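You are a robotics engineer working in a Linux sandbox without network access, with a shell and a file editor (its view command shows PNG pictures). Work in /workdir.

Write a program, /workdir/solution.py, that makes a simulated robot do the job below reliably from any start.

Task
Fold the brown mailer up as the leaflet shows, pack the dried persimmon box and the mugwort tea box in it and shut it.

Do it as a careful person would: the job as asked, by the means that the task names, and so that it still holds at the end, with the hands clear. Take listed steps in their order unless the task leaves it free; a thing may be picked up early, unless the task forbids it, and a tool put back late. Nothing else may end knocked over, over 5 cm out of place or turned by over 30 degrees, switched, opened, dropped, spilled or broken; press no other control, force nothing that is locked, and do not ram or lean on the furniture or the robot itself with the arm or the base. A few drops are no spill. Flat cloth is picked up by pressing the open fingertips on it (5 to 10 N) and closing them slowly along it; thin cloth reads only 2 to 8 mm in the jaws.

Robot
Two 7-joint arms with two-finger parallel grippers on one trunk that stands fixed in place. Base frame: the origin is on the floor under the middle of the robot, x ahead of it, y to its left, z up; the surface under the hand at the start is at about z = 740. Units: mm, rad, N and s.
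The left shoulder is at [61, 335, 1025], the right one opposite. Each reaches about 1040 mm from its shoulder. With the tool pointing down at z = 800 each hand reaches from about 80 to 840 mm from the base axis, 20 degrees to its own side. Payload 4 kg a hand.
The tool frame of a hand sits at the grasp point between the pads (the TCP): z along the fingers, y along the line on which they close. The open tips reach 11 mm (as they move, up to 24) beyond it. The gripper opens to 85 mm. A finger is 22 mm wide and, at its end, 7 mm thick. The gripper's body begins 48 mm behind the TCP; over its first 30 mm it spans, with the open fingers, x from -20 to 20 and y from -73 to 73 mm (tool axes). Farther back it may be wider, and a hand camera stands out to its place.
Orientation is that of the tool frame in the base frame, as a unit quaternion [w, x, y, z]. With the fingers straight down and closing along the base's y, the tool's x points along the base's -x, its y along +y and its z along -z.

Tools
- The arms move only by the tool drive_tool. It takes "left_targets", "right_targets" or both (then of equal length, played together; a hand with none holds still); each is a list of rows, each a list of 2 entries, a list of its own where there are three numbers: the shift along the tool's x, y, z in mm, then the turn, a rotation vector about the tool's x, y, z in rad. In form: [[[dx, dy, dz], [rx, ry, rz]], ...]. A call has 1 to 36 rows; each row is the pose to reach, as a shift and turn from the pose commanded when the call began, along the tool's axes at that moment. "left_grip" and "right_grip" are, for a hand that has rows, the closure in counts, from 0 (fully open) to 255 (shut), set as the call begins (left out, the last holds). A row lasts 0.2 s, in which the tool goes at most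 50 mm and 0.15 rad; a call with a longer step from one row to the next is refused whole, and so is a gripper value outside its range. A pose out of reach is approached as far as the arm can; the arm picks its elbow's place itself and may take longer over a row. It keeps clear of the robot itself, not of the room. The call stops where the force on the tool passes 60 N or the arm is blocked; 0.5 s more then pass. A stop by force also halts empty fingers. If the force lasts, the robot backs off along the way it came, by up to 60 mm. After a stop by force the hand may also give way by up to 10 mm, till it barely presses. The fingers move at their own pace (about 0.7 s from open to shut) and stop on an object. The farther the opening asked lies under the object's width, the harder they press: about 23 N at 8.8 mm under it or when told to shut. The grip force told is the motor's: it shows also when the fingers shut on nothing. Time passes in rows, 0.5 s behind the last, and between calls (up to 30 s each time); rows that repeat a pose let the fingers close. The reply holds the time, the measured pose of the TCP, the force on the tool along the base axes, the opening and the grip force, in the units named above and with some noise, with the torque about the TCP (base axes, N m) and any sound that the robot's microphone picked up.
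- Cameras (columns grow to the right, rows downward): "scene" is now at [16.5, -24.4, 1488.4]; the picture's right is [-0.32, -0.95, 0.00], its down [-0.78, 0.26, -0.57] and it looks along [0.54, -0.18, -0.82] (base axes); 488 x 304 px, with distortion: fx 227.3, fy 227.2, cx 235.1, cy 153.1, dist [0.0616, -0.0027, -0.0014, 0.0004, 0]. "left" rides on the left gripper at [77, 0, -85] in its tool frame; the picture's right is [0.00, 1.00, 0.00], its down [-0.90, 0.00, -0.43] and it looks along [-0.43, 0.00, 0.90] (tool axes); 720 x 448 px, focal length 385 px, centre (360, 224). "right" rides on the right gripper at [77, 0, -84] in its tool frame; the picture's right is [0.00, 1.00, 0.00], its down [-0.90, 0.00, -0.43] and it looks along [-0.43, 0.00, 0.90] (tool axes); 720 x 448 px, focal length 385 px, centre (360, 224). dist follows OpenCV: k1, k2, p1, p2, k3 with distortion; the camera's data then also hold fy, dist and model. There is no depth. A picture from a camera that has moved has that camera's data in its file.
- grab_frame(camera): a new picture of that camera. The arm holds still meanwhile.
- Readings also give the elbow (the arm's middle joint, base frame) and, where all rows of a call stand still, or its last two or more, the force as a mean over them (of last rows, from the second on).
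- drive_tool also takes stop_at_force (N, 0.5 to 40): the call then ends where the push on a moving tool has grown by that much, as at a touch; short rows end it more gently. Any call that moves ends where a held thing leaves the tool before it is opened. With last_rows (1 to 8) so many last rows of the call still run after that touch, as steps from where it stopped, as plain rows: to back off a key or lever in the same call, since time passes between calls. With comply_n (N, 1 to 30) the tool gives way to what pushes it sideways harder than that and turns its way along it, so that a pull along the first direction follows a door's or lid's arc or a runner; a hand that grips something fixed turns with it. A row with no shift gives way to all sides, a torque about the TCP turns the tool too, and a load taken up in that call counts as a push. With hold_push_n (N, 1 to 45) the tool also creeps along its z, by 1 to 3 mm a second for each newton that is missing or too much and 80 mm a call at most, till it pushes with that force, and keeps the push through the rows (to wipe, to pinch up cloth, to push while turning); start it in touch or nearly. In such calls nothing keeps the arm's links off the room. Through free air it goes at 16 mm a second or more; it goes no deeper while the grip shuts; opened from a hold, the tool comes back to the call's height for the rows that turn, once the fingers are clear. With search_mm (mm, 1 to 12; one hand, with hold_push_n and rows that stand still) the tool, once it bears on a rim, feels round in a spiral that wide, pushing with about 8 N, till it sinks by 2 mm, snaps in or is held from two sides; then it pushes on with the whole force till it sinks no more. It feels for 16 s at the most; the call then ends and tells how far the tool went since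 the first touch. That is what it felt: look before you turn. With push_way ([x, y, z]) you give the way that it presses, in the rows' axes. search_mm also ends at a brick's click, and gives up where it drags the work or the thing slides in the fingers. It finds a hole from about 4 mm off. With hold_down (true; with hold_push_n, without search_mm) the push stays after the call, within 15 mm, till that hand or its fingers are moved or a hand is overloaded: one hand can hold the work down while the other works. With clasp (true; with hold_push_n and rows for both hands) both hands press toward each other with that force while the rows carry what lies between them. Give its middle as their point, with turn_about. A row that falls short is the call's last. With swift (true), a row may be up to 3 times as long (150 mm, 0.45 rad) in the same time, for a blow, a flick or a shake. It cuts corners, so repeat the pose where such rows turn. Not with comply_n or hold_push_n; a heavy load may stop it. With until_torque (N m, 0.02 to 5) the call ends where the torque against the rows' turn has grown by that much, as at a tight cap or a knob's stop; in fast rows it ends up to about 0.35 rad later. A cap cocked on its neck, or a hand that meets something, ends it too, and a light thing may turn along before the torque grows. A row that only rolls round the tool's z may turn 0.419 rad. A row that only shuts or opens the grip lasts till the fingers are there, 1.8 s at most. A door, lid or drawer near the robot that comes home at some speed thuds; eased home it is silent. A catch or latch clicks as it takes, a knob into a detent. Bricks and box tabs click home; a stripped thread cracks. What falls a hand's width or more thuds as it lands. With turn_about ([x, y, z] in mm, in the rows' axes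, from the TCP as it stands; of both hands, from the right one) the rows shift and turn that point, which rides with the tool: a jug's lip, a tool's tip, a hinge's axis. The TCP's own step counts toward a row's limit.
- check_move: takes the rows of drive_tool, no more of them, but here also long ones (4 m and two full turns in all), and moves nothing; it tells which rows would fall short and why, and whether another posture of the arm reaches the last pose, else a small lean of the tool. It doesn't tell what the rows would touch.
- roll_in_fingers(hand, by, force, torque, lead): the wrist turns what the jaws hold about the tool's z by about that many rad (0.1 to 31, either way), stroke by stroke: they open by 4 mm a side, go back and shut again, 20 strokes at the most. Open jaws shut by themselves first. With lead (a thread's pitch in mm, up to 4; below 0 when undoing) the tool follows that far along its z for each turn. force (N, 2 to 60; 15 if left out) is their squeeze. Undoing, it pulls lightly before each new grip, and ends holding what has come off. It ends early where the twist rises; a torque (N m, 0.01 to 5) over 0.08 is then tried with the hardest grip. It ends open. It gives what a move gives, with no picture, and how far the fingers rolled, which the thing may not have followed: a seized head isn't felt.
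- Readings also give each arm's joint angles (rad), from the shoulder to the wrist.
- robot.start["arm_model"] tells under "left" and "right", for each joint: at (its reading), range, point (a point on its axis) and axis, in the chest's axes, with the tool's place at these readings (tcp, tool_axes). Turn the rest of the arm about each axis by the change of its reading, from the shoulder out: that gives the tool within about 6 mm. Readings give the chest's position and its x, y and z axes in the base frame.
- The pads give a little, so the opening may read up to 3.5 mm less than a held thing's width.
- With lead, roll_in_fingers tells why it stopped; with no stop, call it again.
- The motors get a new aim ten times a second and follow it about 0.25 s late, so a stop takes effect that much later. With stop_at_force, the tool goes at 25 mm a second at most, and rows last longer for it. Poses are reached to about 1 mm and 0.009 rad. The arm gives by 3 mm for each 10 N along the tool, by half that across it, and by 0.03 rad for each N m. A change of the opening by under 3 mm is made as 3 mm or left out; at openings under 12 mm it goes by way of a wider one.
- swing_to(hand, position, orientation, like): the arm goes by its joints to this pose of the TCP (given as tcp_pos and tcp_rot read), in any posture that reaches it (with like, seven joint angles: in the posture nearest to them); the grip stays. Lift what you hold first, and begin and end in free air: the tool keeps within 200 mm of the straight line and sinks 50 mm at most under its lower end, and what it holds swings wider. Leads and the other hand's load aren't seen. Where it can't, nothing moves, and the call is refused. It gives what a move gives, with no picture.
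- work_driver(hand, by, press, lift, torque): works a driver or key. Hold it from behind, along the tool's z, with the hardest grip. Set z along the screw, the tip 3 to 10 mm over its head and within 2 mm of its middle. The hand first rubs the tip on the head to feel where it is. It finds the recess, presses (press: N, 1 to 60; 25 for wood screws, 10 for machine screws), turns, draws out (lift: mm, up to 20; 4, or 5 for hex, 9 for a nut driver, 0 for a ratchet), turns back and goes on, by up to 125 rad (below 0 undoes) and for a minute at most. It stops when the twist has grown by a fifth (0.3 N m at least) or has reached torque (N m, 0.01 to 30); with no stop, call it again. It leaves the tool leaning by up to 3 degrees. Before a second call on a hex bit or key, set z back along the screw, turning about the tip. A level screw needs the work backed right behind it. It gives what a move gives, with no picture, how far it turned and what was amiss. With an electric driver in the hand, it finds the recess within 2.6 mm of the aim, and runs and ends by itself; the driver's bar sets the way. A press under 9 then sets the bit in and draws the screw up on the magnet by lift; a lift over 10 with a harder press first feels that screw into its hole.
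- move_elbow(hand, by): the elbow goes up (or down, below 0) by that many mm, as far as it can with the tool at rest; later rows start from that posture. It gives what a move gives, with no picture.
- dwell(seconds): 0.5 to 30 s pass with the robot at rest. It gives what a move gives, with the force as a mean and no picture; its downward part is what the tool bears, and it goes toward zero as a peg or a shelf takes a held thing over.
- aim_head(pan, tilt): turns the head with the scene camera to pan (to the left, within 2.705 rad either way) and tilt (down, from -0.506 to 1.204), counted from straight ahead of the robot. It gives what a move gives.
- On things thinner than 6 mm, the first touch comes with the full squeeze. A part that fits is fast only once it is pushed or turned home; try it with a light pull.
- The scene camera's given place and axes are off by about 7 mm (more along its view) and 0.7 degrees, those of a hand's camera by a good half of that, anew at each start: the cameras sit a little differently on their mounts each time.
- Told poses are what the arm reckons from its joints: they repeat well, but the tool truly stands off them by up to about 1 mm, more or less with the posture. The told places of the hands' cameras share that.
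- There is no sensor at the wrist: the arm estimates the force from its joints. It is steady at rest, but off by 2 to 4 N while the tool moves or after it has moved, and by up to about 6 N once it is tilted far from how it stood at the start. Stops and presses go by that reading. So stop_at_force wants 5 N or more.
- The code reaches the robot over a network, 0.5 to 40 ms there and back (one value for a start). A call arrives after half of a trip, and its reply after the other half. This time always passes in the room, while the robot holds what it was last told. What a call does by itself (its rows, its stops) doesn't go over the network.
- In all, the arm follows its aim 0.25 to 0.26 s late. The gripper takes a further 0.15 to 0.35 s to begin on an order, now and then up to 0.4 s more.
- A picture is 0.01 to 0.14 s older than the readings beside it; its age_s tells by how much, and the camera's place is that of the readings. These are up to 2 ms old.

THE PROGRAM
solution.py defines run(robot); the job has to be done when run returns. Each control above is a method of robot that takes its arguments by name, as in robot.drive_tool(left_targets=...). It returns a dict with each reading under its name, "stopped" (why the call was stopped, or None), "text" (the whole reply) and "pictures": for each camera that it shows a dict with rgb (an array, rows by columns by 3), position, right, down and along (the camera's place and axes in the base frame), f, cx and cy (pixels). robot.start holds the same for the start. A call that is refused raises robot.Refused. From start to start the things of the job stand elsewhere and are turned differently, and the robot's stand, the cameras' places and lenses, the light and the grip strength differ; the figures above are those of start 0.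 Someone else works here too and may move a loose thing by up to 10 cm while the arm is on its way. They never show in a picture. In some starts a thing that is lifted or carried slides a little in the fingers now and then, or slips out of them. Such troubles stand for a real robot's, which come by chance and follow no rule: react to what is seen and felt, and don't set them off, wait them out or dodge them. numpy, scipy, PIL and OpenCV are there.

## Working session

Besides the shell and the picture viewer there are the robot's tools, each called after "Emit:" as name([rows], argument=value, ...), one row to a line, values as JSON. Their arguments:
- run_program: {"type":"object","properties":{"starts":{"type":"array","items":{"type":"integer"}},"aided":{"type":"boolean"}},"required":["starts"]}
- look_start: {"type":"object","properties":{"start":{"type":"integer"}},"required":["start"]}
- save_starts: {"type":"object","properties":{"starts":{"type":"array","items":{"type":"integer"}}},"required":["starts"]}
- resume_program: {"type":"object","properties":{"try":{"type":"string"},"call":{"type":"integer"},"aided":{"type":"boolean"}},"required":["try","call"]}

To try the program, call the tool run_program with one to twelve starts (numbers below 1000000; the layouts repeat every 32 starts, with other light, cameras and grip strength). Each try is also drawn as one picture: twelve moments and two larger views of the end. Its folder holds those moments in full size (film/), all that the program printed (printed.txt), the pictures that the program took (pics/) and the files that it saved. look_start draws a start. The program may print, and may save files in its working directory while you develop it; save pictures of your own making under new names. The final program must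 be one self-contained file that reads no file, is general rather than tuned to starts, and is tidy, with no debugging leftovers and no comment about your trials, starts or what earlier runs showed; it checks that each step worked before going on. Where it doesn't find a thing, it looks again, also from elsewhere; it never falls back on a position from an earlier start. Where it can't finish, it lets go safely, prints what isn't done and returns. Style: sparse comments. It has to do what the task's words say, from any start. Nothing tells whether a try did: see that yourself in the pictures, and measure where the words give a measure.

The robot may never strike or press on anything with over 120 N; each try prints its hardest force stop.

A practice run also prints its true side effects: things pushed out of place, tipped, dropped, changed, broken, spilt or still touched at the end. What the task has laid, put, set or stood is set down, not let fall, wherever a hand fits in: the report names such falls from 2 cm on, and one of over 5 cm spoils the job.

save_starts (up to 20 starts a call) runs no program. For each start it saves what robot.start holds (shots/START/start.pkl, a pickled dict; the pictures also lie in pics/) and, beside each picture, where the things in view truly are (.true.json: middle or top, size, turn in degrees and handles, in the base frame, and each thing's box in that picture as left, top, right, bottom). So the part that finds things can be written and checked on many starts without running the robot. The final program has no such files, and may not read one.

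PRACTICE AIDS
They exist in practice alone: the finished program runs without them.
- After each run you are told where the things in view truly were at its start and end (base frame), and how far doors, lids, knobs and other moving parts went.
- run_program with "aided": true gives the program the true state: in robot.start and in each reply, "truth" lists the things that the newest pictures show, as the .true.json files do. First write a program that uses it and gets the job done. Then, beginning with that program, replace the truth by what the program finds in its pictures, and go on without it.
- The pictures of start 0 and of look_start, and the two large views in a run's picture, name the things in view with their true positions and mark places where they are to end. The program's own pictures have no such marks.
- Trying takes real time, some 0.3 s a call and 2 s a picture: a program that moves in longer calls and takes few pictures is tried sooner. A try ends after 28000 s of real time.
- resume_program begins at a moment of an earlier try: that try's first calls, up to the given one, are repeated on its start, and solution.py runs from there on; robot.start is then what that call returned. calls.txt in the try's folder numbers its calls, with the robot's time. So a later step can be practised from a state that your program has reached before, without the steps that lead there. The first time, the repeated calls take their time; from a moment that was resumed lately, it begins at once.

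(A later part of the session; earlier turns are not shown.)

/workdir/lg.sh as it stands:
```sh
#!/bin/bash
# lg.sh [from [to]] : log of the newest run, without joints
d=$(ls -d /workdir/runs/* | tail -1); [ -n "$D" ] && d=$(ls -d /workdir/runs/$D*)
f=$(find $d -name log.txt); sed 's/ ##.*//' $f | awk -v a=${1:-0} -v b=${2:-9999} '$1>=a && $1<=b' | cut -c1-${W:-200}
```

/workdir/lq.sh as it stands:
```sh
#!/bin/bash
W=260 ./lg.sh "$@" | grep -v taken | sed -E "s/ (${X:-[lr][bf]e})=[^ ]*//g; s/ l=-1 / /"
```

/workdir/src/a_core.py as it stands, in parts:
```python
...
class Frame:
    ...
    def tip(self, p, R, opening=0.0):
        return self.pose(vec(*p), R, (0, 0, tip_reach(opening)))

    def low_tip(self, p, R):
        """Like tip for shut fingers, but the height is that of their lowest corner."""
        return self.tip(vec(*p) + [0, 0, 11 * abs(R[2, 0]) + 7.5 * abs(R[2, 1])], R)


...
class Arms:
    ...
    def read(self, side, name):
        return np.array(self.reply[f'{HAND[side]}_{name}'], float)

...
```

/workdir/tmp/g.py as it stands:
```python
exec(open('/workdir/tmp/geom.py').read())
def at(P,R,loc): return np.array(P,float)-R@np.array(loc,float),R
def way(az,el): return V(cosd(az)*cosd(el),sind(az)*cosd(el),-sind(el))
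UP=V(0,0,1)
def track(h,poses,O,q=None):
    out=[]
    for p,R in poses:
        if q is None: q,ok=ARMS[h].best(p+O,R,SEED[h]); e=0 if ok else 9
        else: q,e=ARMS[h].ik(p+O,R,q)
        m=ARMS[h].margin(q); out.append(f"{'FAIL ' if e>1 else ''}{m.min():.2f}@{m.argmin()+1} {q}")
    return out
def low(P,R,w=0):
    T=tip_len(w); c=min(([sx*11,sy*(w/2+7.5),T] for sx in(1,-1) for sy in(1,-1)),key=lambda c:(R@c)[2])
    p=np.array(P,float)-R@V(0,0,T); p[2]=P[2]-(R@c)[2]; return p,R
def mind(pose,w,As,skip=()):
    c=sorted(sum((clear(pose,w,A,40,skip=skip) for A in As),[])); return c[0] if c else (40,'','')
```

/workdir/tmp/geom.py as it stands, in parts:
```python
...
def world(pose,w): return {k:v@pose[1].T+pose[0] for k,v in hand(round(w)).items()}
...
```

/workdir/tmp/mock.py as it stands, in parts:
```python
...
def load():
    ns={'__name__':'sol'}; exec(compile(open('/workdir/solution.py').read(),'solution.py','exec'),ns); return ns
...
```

```bash
cd /workdir && X='[lr][bf]e|[lr]iw|[lr]ow|[lr]wt' ./lq.sh 161 | grep -v 'fold_\|steady'
```

```text
161 pack:436 t335.6 L[142.7 235.6 5.2] F[1 -2 3] o55/21 bw=89 fw=90 rlw=2 M[514, -27, 741] 3 0 
162 pack:437 t336.7 L[142.9 235.8 22.6] F[1 0 -2] o55/21 bw=89 fw=90 rlw=2 M[514, -27, 741] 3 0 
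163 pack:438 t341.1 L[2.4 0.8 27.7] F[-2 -3 -1] o55/21 bw=87 fw=90 l=-6 M[514, -27, 741] 3 0 
164 pack:440 t342.6 L[2.8 0.4 13.4] F[-5 2 13] o55/21 bw=87 fw=90 M[514, -27, 741] 3 0 
165 pack:441 t345.0 L[1.7 0.4 13.4] F[0 -3 -2] o58/0 bw=86 fw=88 M[514, -27, 742] 3 0 
166 pack:442 t346.7 L[-15.1 1.2 102.3] F[3 -1 0] o59/0 bw=89 fw=89 l=-2 rlw=3 M[515, -27, 741] 3 0 
169 let_go:248 t350.8 R[-27.3 -89.0 96.0] F[-3 -2 0] o0/15 rlw=3 M[515, -27, 741] 3 0 
170 run:568 t352.3 R[-26.4 -230.9 109.8] F[-1 -2 1] o0/16 bw=89 fw=89 l=-2 rlw=3 M[515, -27, 741] 3 0 
171 pack:434 t354.6 R[139.3 -457.1 46.0] F[1 -1 0] o76/0 bw=89 fw=89 l=-2 M[515, -27, 741] 3 0 
172 pack:435 t356.0 R[139.7 -457.4 10.0] F[-1 0 2] o76/0 bw=89 fw=89 l=-2 M[515, -27, 741] 3 0 
173 pack:436 t357.9 R[139.3 -457.2 3.6] F[0 0 2] o49/21 bw=89 fw=89 l=-2 M[515, -27, 741] 3 0 
174 pack:437 t358.8 R[139.1 -457.2 21.3] F[-1 -1 0] o49/20 bw=89 fw=89 l=-2 M[515, -27, 741] 3 0 
175 pack:438 t363.7 R[1.6 -0.8 45.5] F[-2 0 1] o49/21 bw=89 fw=89 l=-6 M[515, -27, 741] 3 0 
176 pack:440 t365.3 R[2.7 -0.6 26.7] F[-3 -2 5] o49/21 bw=88 fw=89 l=-6 M[515, -27, 741] 3 0 
177 pack:441 t367.2 R[2.9 -0.8 27.7] F[-1 -2 1] o54/0 bw=88 fw=89 l=-6 M[515, -27, 741] 3 0 
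178 pack:442 t368.7 R[-16.5 -1.4 100.7] F[1 -1 1] o54/0 bw=89 fw=89 M[515, -27, 741] 3 0 
196 let_go:248 t409.6 L[-26.6 89.5 96.9] F[0 -1 0] o0/17 rlw=94 M[516, -28, 741] 3 0 
204 shut_lid:491 t428.0 L[50.2 24.6 224.4] F[0 -2 1] o60/0 bw=90 fw=90 llw=94 rlw=94 tf=78 M[517, -28, 741] 4 0 
205 shut_lid:493 t429.9 L[58.3 23.7 195.3] F[0 -2 0] o60/0 bw=90 fw=90 llw=94 rlw=94 tf=78 M[517, -28, 741] 4 0 
206 shut_lid:494 t432.2 L[57.4 23.1 166.2] F[0 -1 1] o60/0 bw=90 fw=90 llw=94 rlw=94 tf=114 M[517, -28, 741] 4 0 
207 shut_lid:495 t433.9 L[38.9 23.8 163.9] F[0 0 2] o36/0 bw=90 fw=90 llw=94 l=3 rlw=94 tf=113 M[517, -28, 741] 4 0 
208 shut_lid:496 t435.5 L[8.1 23.0 146.9] F[1 0 5] o37/2 bw=91 fw=90 llw=94 l=20 rlw=94 tf=112 M[517, -28, 741] 4 0 
209 shut_lid:497 t436.6 R[-16.2 -151.1 149.5] F[-2 -1 2] o0/17 bw=91 fw=90 llw=94 l=20 rlw=94 tf=112 M[517, -28, 741] 4 0 
210 shut_lid:498 t439.3 L[-27.9 23.2 83.1] F[0 -1 3] o41/2 bw=91 fw=90 llw=94 l=69 rlw=94 tf=108 M[522, -27, 741] 3 0 
211 shut_lid:499 t441.4 R[-20.5 -52.2 101.6] F[-1 0 5] o0/17 fw=90 llw=94 l=69 rlw=94 tf=108 M[522, -26, 741] 3 0 
212 shut_lid:500 t443.0 L[-52.9 23.9 138.6] F[2 -1 0] o48/0 bw=91 fw=90 llw=94 l=70 rlw=94 tf=103 M[523, -27, 741] 3 0 
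213 shut_lid:501 t445.9 R[-26.3 -53.1 66.7] F[-5 -2 16] o0/11 bw=91 fw=89 l=91 rlw=94 tf=88 M[523, -27, 741] 2 0 
214 shut_lid:502 t454.4 L[-52.7 24.0 138.4] F[2 -1 0] o48/0 R[-25.9 -53.1 66.7] F[-4 -2 16] o0/12 bw=91 fw=89 l=92 rlw=94 tf=88 M[523, -27, 741] 2 0 
215 let_go:248 t456.0 R[-26.9 -53.3 110.5] F[-1 -1 1] o0/16 bw=91 fw=89 l=90 rlw=94 tf=90 M[523, -27, 741] 2 0 
216 shut_lid:504 t459.5 L[-52.5 23.9 138.3] F[2 -1 0] o48/0 R[-26.9 -53.2 110.2] F[-1 -2 1] o0/17 bw=91 fw=89 l=90 rlw=94 tf=90 M[523, -27, 741] 2 0 
```

```bash
cd /workdir && python3 - <<'E'
import cv2,numpy as np,pickle
ims=[cv2.imread(f'shots/{n}/pics/000_scene.png') for n in (0,1,2,3,5,6,9,11,13,17,20,27)]
ims=[cv2.resize(i,(488,304)) for i in ims]
cv2.imwrite('tmp/a.png',np.vstack([np.hstack(ims[i:i+3]) for i in range(0,12,3)]))
for n in range(0,32,3):
    s=pickle.load(open(f'shots/{n}/start.pkl','rb')); P=s['pictures']
    print(n,{k:(v['rgb'].shape[:2],round(v['f']),round(v['cx']),round(v['cy']),'dist' in v) for k,v in P.items()},s['left_tcp_pos'],s['right_tcp_pos'],s['head pan, tilt'])
print(P['scene'].keys(),P['left'].keys(), P['scene'].get('model'))
E
```

```text
0 {'scene': ((304, 488), 227, 235, 153, True), 'right': ((448, 720), 385, 360, 224, False), 'left': ((448, 720), 385, 360, 224, False)} [537.0, 85.0, 1019.5] [475.3, -263.5, 1057.4] [-0.325, 0.963]
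3 {'scene': ((304, 488), 178, 235, 153, True), 'right': ((448, 720), 385, 360, 224, False), 'left': ((448, 720), 385, 360, 224, False)} [537.9, 75.7, 1028.4] [515.3, -357.0, 1012.4] [-0.101, 0.88]
6 {'scene': ((304, 488), 245, 235, 153, True), 'right': ((448, 720), 385, 360, 224, False), 'left': ((448, 720), 385, 360, 224, False)} [527.1, 131.9, 998.1] [482.8, -399.8, 1011.9] [-0.12, 0.869]
9 {'scene': ((304, 488), 214, 235, 153, True), 'right': ((448, 720), 385, 360, 224, False), 'left': ((448, 720), 385, 360, 224, False)} [417.5, 192.7, 1069.2] [532.2, -332.2, 984.5] [-0.051, 0.888]
12 {'scene': ((304, 488), 190, 235, 153, True), 'right': ((448, 720), 385, 360, 224, False), 'left': ((448, 720), 385, 360, 224, False)} [527.8, 128.4, 1012.4] [502.4, -205.8, 1051.9] [-0.031, 0.932]
15 {'scene': ((304, 488), 226, 235, 153, True), 'right': ((448, 720), 385, 360, 224, False), 'left': ((448, 720), 385, 360, 224, False)} [517.3, 167.4, 991.9] [463.2, -285.3, 1080.0] [-0.031, 0.909]
18 {'scene': ((304, 488), 186, 235, 153, True), 'right': ((448, 720), 385, 360, 224, False), 'left': ((448, 720), 385, 360, 224, False)} [513.8, 176.2, 1031.5] [431.7, -156.7, 1066.4] [0.038, 0.923]
21 {'scene': ((304, 488), 217, 235, 153, True), 'right': ((448, 720), 385, 360, 224, False), 'left': ((448, 720), 385, 360, 224, False)} [457.9, 40.0, 983.6] [565.5, -364.8, 1003.9] [-0.342, 0.707]
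24 {'scene': ((304, 488), 229, 235, 153, True), 'right': ((448, 720), 385, 360, 224, False), 'left': ((448, 720), 385, 360, 224, False)} [503.2, 204.8, 1035.5] [370.9, -686.0, 999.7] [0.058, 0.93]
27 {'scene': ((304, 488), 190, 235, 153, True), 'right': ((448, 720), 385, 360, 224, False), 'left': ((448, 720), 385, 360, 224, False)} [496.9, 220.7, 1042.9] [392.5, -665.4, 978.8] [0.197, 0.803]
30 {'scene': ((304, 488), 215, 235, 153, True), 'right': ((448, 720), 385, 360, 224, False), 'left': ((448, 720), 385, 360, 224, False)} [512.2, 180.9, 993.9] [525.0, -252.0, 1013.9] [-0.077, 0.915]
dict_keys(['position', 'right', 'down', 'along', 'f', 'cx', 'cy', 'fy', 'dist', 'model', 'age_s', 'rgb']) dict_keys(['position', 'right', 'down', 'along', 'f', 'cx', 'cy', 'age_s', 'rgb']) radial
```

View /workdir/tmp/a.png

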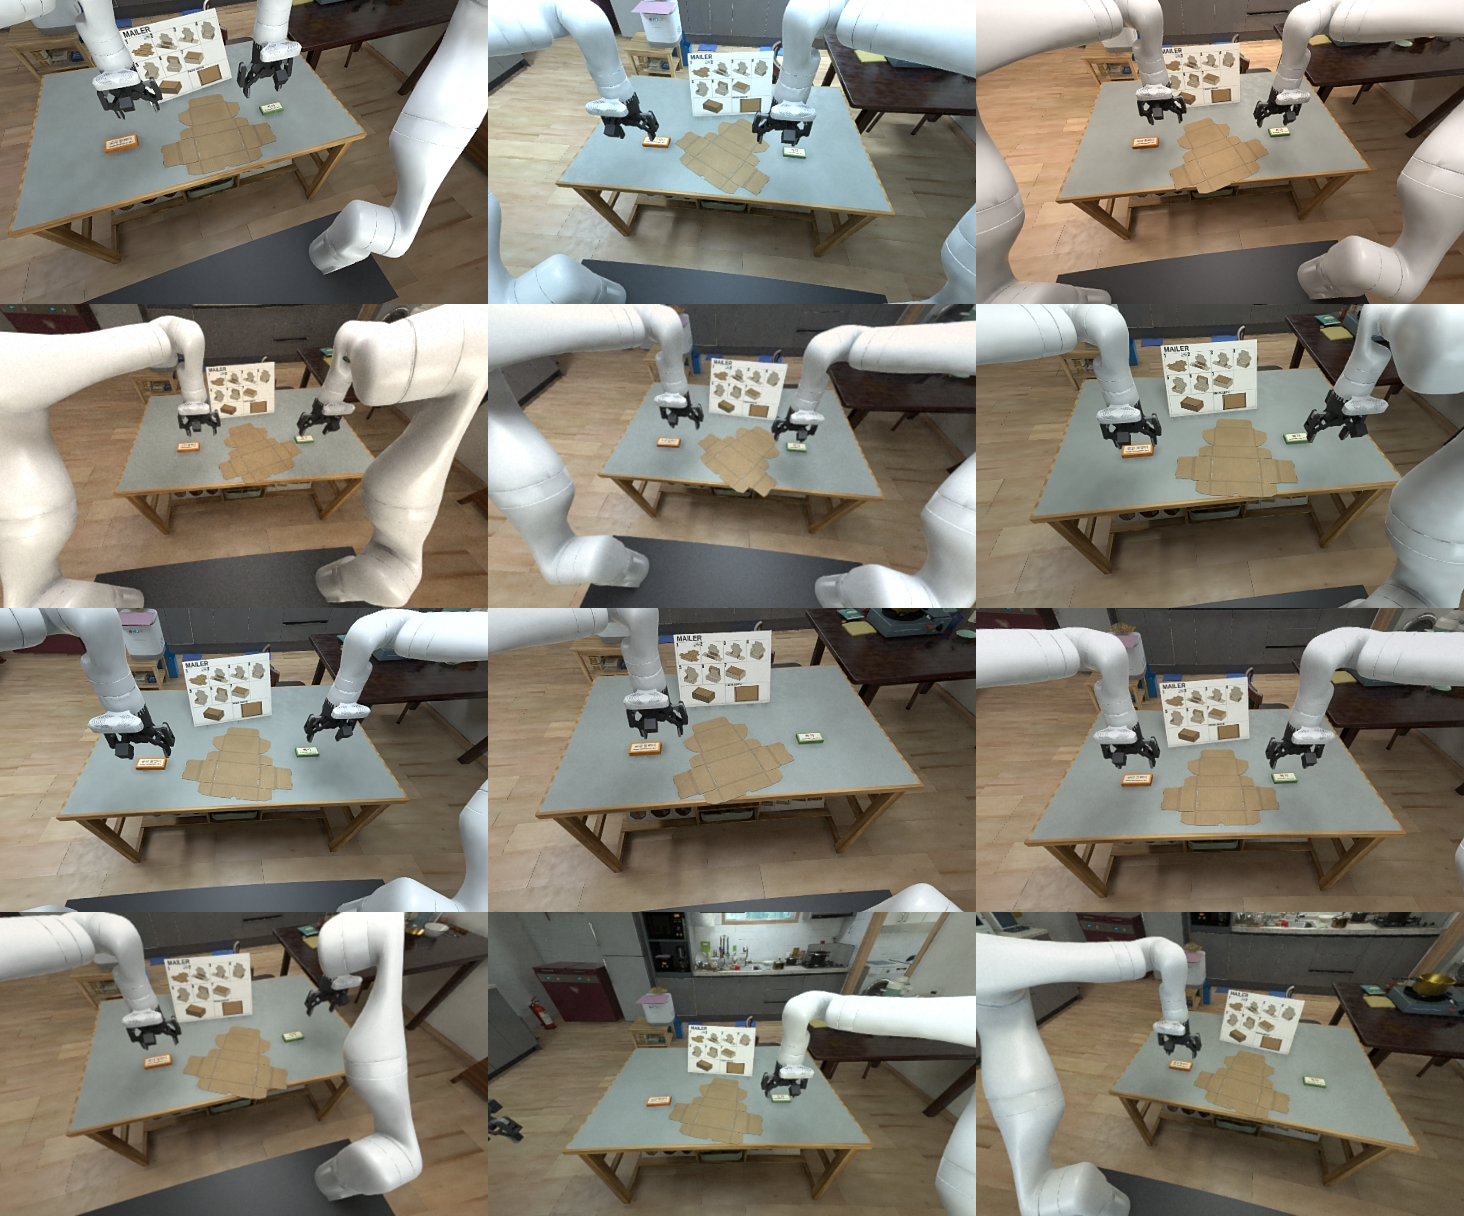

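```bash
cd /workdir && python3 - <<'E'
import cv2,numpy as np,pickle
for n in range(32):
    s=pickle.load(open(f'shots/{n}/start.pkl','rb'))
    f=lambda v:' '.join(f'{x:.0f}' for x in v); g=lambda v:' '.join(f'{x:.1f}' for x in v)
    if n%2==0 or abs(s['left_tcp_pos'][1])>400 or abs(s['right_tcp_pos'][1])>500: print(n,'L',f(s['left_tcp_pos']),g(s['left_tcp_rot']),'|',g(s['left_joint angles']),' R',f(s['right_tcp_pos']),g(s['right_tcp_rot']),'|',g(s['right_joint angles']))
ims=[cv2.resize(cv2.imread(f'shots/{n}/pics/000_{c}.png'),(480,299),interpolation=cv2.INTER_AREA) for n,c in ((1,'left'),(2,'left'),(3,'right'),(5,'right'),(9,'left'),(13,'right'))]
cv2.imwrite('tmp/a.png',np.vstack([np.hstack(ims[i:i+3]) for i in range(0,6,3)]))
E
grep -E '^(2|13|14|20) ' runs/019_start4/log.txt runs/018_start4/log.txt | sed 's/.*##//' | head; grep -E '^(158|170|204) ' runs/040_start4/log.txt runs/035_start4/log.txt| sed 's/.*##//'
```

```text
0 L 537 85 1020 0.0 0.0 1.0 0.0 | 0.2 0.6 -0.5 1.2 0.3 1.4 2.5  R 475 -264 1057 0.0 0.0 1.0 0.0 | -0.6 0.6 -1.3 1.5 0.6 1.5 2.4
2 L 535 94 1020 0.0 0.0 1.0 0.0 | 0.2 0.6 -0.5 1.2 0.3 1.4 2.5  R 509 -279 993 0.0 0.0 1.0 0.0 | -0.5 0.6 -1.0 1.5 0.5 1.3 2.6
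4 L 375 32 1008 0.0 0.0 1.0 0.0 | 0.7 0.3 -0.1 1.6 0.0 1.2 2.3  R 443 -315 1060 0.0 0.0 1.0 0.0 | -0.9 0.6 -1.6 1.6 0.6 1.6 2.4
6 L 527 132 998 -0.0 0.0 1.0 0.0 | 0.0 0.6 -0.6 1.3 0.3 1.3 2.5  R 483 -400 1012 0.0 0.0 1.0 0.0 | 0.5 0.4 0.9 1.6 -0.3 1.3 -2.6
8 L 331 546 1061 0.0 0.0 1.0 -0.0 | -0.5 0.1 0.2 1.7 -0.0 1.3 -2.4  R 455 -297 1080 0.0 0.0 1.0 0.0 | -0.8 0.6 -1.4 1.5 0.6 1.6 2.5
10 L 495 225 1009 0.0 0.0 1.0 -0.0 | -0.2 0.4 -0.6 1.5 0.3 1.3 2.7  R 432 -157 1081 0.0 0.0 1.0 0.0 | -0.1 0.3 -0.8 1.4 0.2 1.5 2.5
11 L 532 114 1016 0.0 0.0 1.0 0.0 | 0.1 0.6 -0.6 1.2 0.3 1.4 2.5  R 271 -604 1064 0.0 0.0 1.0 0.0 | -1.0 0.1 -0.1 1.7 0.0 1.3 -2.2
12 L 528 128 1012 -0.0 0.0 1.0 0.0 | 0.0 0.6 -0.7 1.3 0.4 1.4 2.4  R 502 -206 1052 -0.0 0.0 1.0 0.0 | -0.3 0.5 -0.9 1.4 0.4 1.5 2.5
14 L 490 234 1035 0.0 0.0 1.0 0.0 | -0.1 0.4 -0.4 1.5 0.2 1.3 2.8  R 499 -216 1009 -0.0 0.0 1.0 0.0 | -0.3 0.6 -1.0 1.5 0.5 1.3 2.5
16 L 413 643 982 0.0 0.0 1.0 0.0 | -0.5 0.4 0.3 1.5 -0.1 1.2 -2.3  R 391 -668 1008 0.0 0.0 1.0 0.0 | -0.8 0.4 0.1 1.4 -0.0 1.3 -2.3
18 L 514 176 1032 0.0 0.0 1.0 0.0 | -0.1 0.5 -0.8 1.4 0.4 1.4 2.5  R 432 -157 1066 0.0 0.0 1.0 -0.0 | -0.1 0.3 -0.8 1.5 0.2 1.4 2.5
20 L 391 666 975 0.0 0.0 1.0 0.0 | -0.7 0.4 0.2 1.5 -0.1 1.2 -2.3  R 500 -214 1028 0.0 0.0 1.0 0.0 | -0.4 0.6 -1.1 1.4 0.5 1.4 2.4
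22 L 445 116 1046 0.0 0.0 1.0 0.0 | 0.1 0.4 -0.7 1.4 0.2 1.4 2.4  R 498 -350 1004 0.0 0.0 1.0 0.0 | 0.7 0.5 1.1 1.6 -0.5 1.3 -2.6
24 L 503 205 1036 0.0 0.0 1.0 0.0 | -0.1 0.4 -0.6 1.4 0.3 1.4 2.6  R 371 -686 1000 0.0 0.0 1.0 0.0 | -0.9 0.4 -0.0 1.5 0.0 1.3 -2.3
26 L 374 42 1020 0.0 0.0 1.0 0.0 | 0.4 0.3 -0.5 1.6 0.2 1.3 2.3  R 508 -384 1060 0.0 0.0 1.0 -0.0 | 0.6 0.5 1.2 1.4 -0.5 1.5 -2.6
27 L 497 221 1043 0.0 0.0 1.0 0.0 | -0.4 0.6 -1.2 1.4 0.6 1.5 2.4  R 392 -665 979 0.0 0.0 1.0 0.0 | -0.8 0.4 -0.0 1.5 0.0 1.2 -2.4
28 L 451 90 1080 0.0 0.0 1.0 0.0 | 0.3 0.4 -0.4 1.3 0.1 1.5 2.5  R 484 -368 1068 0.0 0.0 1.0 0.0 | 0.6 0.4 1.1 1.5 -0.3 1.5 -2.7
29 L 438 137 1048 0.0 0.0 1.0 0.0 | 0.2 0.3 -0.4 1.5 0.1 1.4 2.5  R 307 -576 1081 0.0 0.0 1.0 0.0 | -0.8 0.1 0.0 1.7 0.0 1.4 -2.4
30 L 512 181 994 0.0 0.0 1.0 0.0 | -0.1 0.5 -0.7 1.4 0.3 1.3 2.5  R 525 -252 1014 0.0 0.0 1.0 0.0 | -0.4 0.6 -0.9 1.4 0.5 1.4 2.6
31 L 326 556 1062 0.0 0.0 1.0 0.0 | -0.5 0.1 0.2 1.7 -0.0 1.3 -2.4  R 475 -265 1069 0.0 0.0 1.0 0.0 | -0.6 0.6 -1.3 1.4 0.5 1.5 2.5
 [0.593, 0.981, 0.12, 1.255, 0.173, 0.586, 2.115][0.068, 0.937, -0.38, 1.22, 0.457, 0.894, -0.539]
 [1.042, 0.874, -0.065, 2.065, 1.85, 0.747, 0.286][-0.463, 1.484, -0.969, 0.956, -0.003, 1.054, 0.197]
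 [1.042, 0.874, -0.065, 2.065, 1.852, 0.747, 0.286][-0.935, 1.93, -1.559, 1.559, 0.476, 1.1, 1.932]
 [-0.265, 1.066, -1.091, 1.669, 0.792, 0.719, 2.149][1.632, 0.885, 0.543, 2.363, -0.857, -0.347, -0.454]
 [0.703, 0.815, -0.016, 1.583, 0.021, 0.745, 2.065][-0.072, 1.169, -0.414, 0.826, 0.408, 1.211, -0.251]
 [0.279, 0.766, -0.058, 1.653, 0.065, 0.724, 2.424][-0.016, 0.794, -0.403, 1.681, 0.422, 0.757, -0.592]
 [0.597, 0.927, 0.127, 1.227, 0.147, 0.672, 2.152][0.065, 0.944, -0.393, 1.211, 0.468, 0.904, -0.539]
 [0.599, 0.997, 0.129, 1.262, 0.166, 0.555, 2.115][0.162, 0.949, -0.367, 1.141, 0.442, 0.956, -0.585]
 [-0.133, 0.733, -0.456, 1.932, -0.717, 0.466, -1.176][0.518, 0.557, 0.543, 1.78, -0.365, 0.902, -1.332]
 [0.52, 0.77, -0.138, 0.92, 0.098, 1.454, -2.257][0.307, 0.728, 0.4, 1.873, -1.129, 1.031, -0.665]
 [0.41, 0.501, 0.141, 1.801, -0.101, 0.841, -1.314][0.152, 0.702, 0.162, 1.871, -1.011, 0.902, -0.756]
 [-0.134, 0.754, -0.468, 1.934, -0.695, 0.442, -1.192][0.545, 0.559, 0.545, 1.78, -0.361, 0.904, -1.36]
```

View /workdir/tmp/a.png

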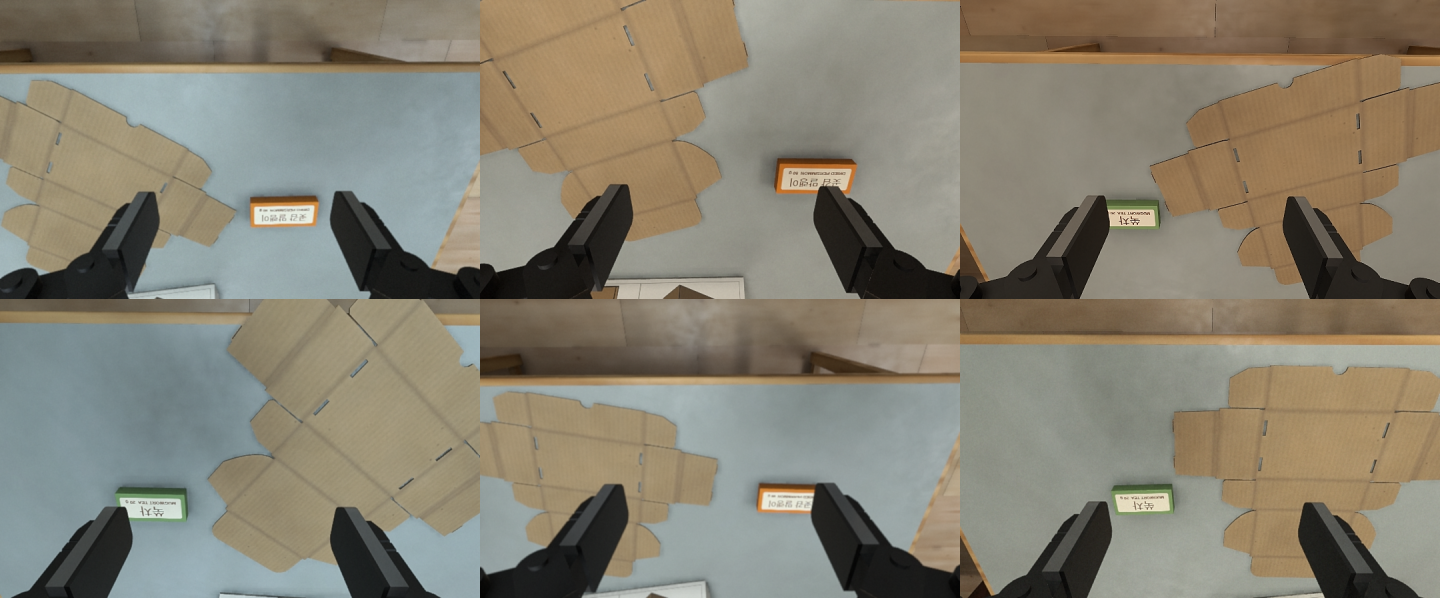

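```bash
cd /workdir && D=018 W=150 ./lg.sh 1 13 | cut -c1-170; cat > tmp/t1.py <<'E'
exec(open('/workdir/tmp/g.py').read())
N={}; exec(open('/workdir/src/a_core.py').read(),N); exec(open('/workdir/src/b_model.py').read(),N); att=N['attitude']; Fr=N['Frame']; B=Fr(0,0,0,0)
# height of the hand above the area where the tea box may lie
def wing(back, lid, fold, depth=0.0):
    return B.tip(*N['carried'](('wing',-1),{'back':back,'lid':lid,('wing',-1):fold},(190,-123+depth,1.3),att(-1,180,90)),2.6)
for name,pose,w in (('grip',wing(0,0,33),24),('grip0',wing(0,0,33),2),('pre',wing(0,0,33,-35),24),('15',wing(15,0,24),2),('30',wing(30,0,15),2),('peel',B.low_tip((188,-158,-1.5),att(-1,180,0,10)),0)):
    P=np.vstack(list(world(pose,w).values())); print(name,[(y,round(P[P[:,1]<y][:,2].min())) if (P[:,1]<y).any() else None for y in (-130,-160,-180,-200,-220,-240,-260,-280)])
import json
for n in range(32):
    T={t['name']:t for t in (lambda d:d if isinstance(d,list) else d['things'])(json.load(open(f'/workdir/shots/{n}/pics/000_scene.true.json')))}
    print(n,*[(int(T[k]['centre'][0]),int(T[k]['centre'][1]),int(T[k]['yaw']+90)) if k in T else None for k in('brown mailer','dried persimmon box','mugwort tea box')],end=' | ' if n%2==0 else '\n')
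E
python3 tmp/t1.py
```

```text
1 square_up:260 t5.2 L[29.6 195.4 59.8] F[2 0 1] o0 R[30.0 -194.7 60.3] F[0 0 0] o0  M[569, -169, 741] 45 0 left joints allow a turn about the tool's 
2 square_up:265 t6.3 L[29.8 195.2 8.7] F[0 -1 2] o0 R[29.7 -194.7 8.8] F[1 -1 0] o0  M[569, -169, 741] 45 0 left joints allow a turn about the tool's 
3 square_up:266 t7.3 L[29.7 195.0 2.7] F[-2 2 12] o0 R[30.0 -195.5 3.1] F[-2 -2 10] o0  M[569, -169, 742] 45 0 left joints allow a turn about the tool
4 square_up:271 t12.2 L[219.0 265.7 -0.0] F[-2 -4 8] o0 R[-56.1 -8.4 3.1] F[3 -2 10] o0  M[497, -56, 742] 12 0 left joints allow a turn about the tool
5 square_up:272 t13.1 L[219.5 266.7 19.5] F[0 -1 0] o0 R[-56.8 -9.1 20.7] F[1 0 0] o0  M[497, -55, 742] 12 0 left joints allow a turn about the tool's
6 square_up:265 t14.1 L[30.1 195.6 9.4] F[1 -1 1] o0 R[30.0 -194.1 9.0] F[0 0 2] o0  M[497, -55, 742] 12 0 left joints allow a turn about the tool's z
7 square_up:266 t15.0 L[30.1 194.9 2.6] F[-2 1 12] o0 R[30.0 -195.6 2.9] F[-3 -1 14] o0  M[497, -55, 742] 12 0 left joints allow a turn about the tool
8 square_up:271 t16.7 L[86.5 215.4 2.8] F[-4 -5 11] o0 R[6.6 -164.4 3.1] F[4 -4 11] o0  M[503, -27, 742] 3 0 left joints allow a turn about the tool's
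9 square_up:272 t17.6 L[85.4 216.7 19.9] F[0 0 1] o0 R[4.0 -164.3 20.2] F[0 0 -1] o0  M[503, -27, 742] 3 0 left joints allow a turn about the tool's z
10 square_up:265 t18.4 L[29.3 195.4 8.3] F[1 -1 0] o0 R[30.5 -195.1 8.5] F[1 -1 2] o0  M[503, -27, 742] 3 0 left joints allow a turn about the tool's 
11 square_up:266 t19.3 L[29.6 195.4 2.6] F[-2 2 12] o0 R[30.0 -195.4 2.9] F[-4 -4 13] o0  M[503, -27, 742] 3 0 left joints allow a turn about the tool
12 square_up:271 t20.2 L[43.4 198.2 2.7] F[-5 -3 11] o0 R[25.9 -191.0 3.0] F[4 -3 10] o0  M[507, -22, 742] 1 0 left joints allow a turn about the tool
13 square_up:272 t21.2 L[41.1 199.7 19.4] F[0 -1 0] o0 R[23.2 -189.9 20.0] F[0 -2 1] o0  M[506, -21, 742] 0 0 left joints allow a turn about the tool'
grip [(-130, 4), (-160, 11), (-180, 12), (-200, 14), (-220, 16), (-240, 51), (-260, 70), (-280, 76)]
grip0 [(-130, 13), (-160, 16), (-180, 16), (-200, 16), (-220, 16), (-240, 51), (-260, 70), (-280, 76)]
pre [(-130, 23), (-160, 23), (-180, 30), (-200, 30), (-220, 32), (-240, 34), (-260, 36), (-280, 82)]
15 [(-130, 25), (-160, 25), (-180, 25), (-200, 25), (-220, 25), (-240, 54), (-260, 70), (-280, 76)]
30 [(-130, 35), (-160, 35), (-180, 35), (-200, 35), (-220, 35), (-240, 56), (-260, 60), (-280, 69)]
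peel [(-130, -1), (-160, -1), (-180, 42), (-200, 60), (-220, 85), None, None, None]
0 (563, -145, -2) (677, 229, 1) (677, -423, -1) | 1 (608, 72, -31) (676, 381, 1) (678, -265, -3)
2 (534, -104, 18) (680, 245, 0) (680, -425, 0) | 3 (618, -201, 18) (730, 195, 0) (730, -475, 0)
4 (569, -169, 45) (643, 215, -9) (680, -475, 0) | 5 (561, 10, -39) (649, 379, 2) (677, -316, -1)
6 (598, -186, -9) (730, 195, 0) (730, -475, 0) | 7 (552, 25, -15) (680, 295, 0) (680, -375, 0)
8 (622, -70, 5) (680, 295, 0) (680, -375, 0) | 9 (579, -48, -10) (648, 324, -2) (680, -375, 0)
10 (559, -21, 16) (647, 331, 8) (676, -372, 4) | 11 (606, -101, 18) (730, 245, 0) (730, -425, 0)
12 (559, -45, -34) (678, 280, 1) (679, -375, -1) | 13 (582, -53, -1) (680, 295, 0) (677, -338, 2)
14 (610, -60, -3) (730, 345, 0) (730, -325, 0) | 15 (574, -31, -6) (680, 245, 0) (680, -425, 0)
16 (595, -3, -21) (725, 272, 0) (730, -375, 0) | 17 (544, -140, -25) (680, 195, 0) (680, -475, 0)
18 (564, -23, -31) (645, 326, -5) (678, -372, 2) | 19 (540, -86, 29) (680, 295, 0) (677, -364, -2)
20 (618, 30, -12) (725, 336, 3) (730, -325, 0) | 21 (586, -184, 13) (730, 195, 0) (730, -475, 0)
22 (555, -88, 1) (680, 295, 0) (680, -375, 0) | 23 (568, -170, -20) (680, 195, 0) (680, -475, 0)
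24 (565, -83, -16) (644, 328, -5) (676, -358, -3) | 25 (602, 36, -25) (680, 395, 0) (677, -261, -4)
26 (600, -165, 3) (730, 228, 0) (730, -425, 0) | 27 (607, -15, -9) (703, 323, 0) (730, -375, 0)
28 (545, -153, -12) (680, 245, 0) (680, -425, 0) | 29 (594, -39, 21) (641, 375, 1) (680, -325, 0)
30 (568, -63, 22) (648, 320, -3) (676, -355, 4) | 31 (612, -33, -21) (680, 295, 0) (680, -375, 0)
```

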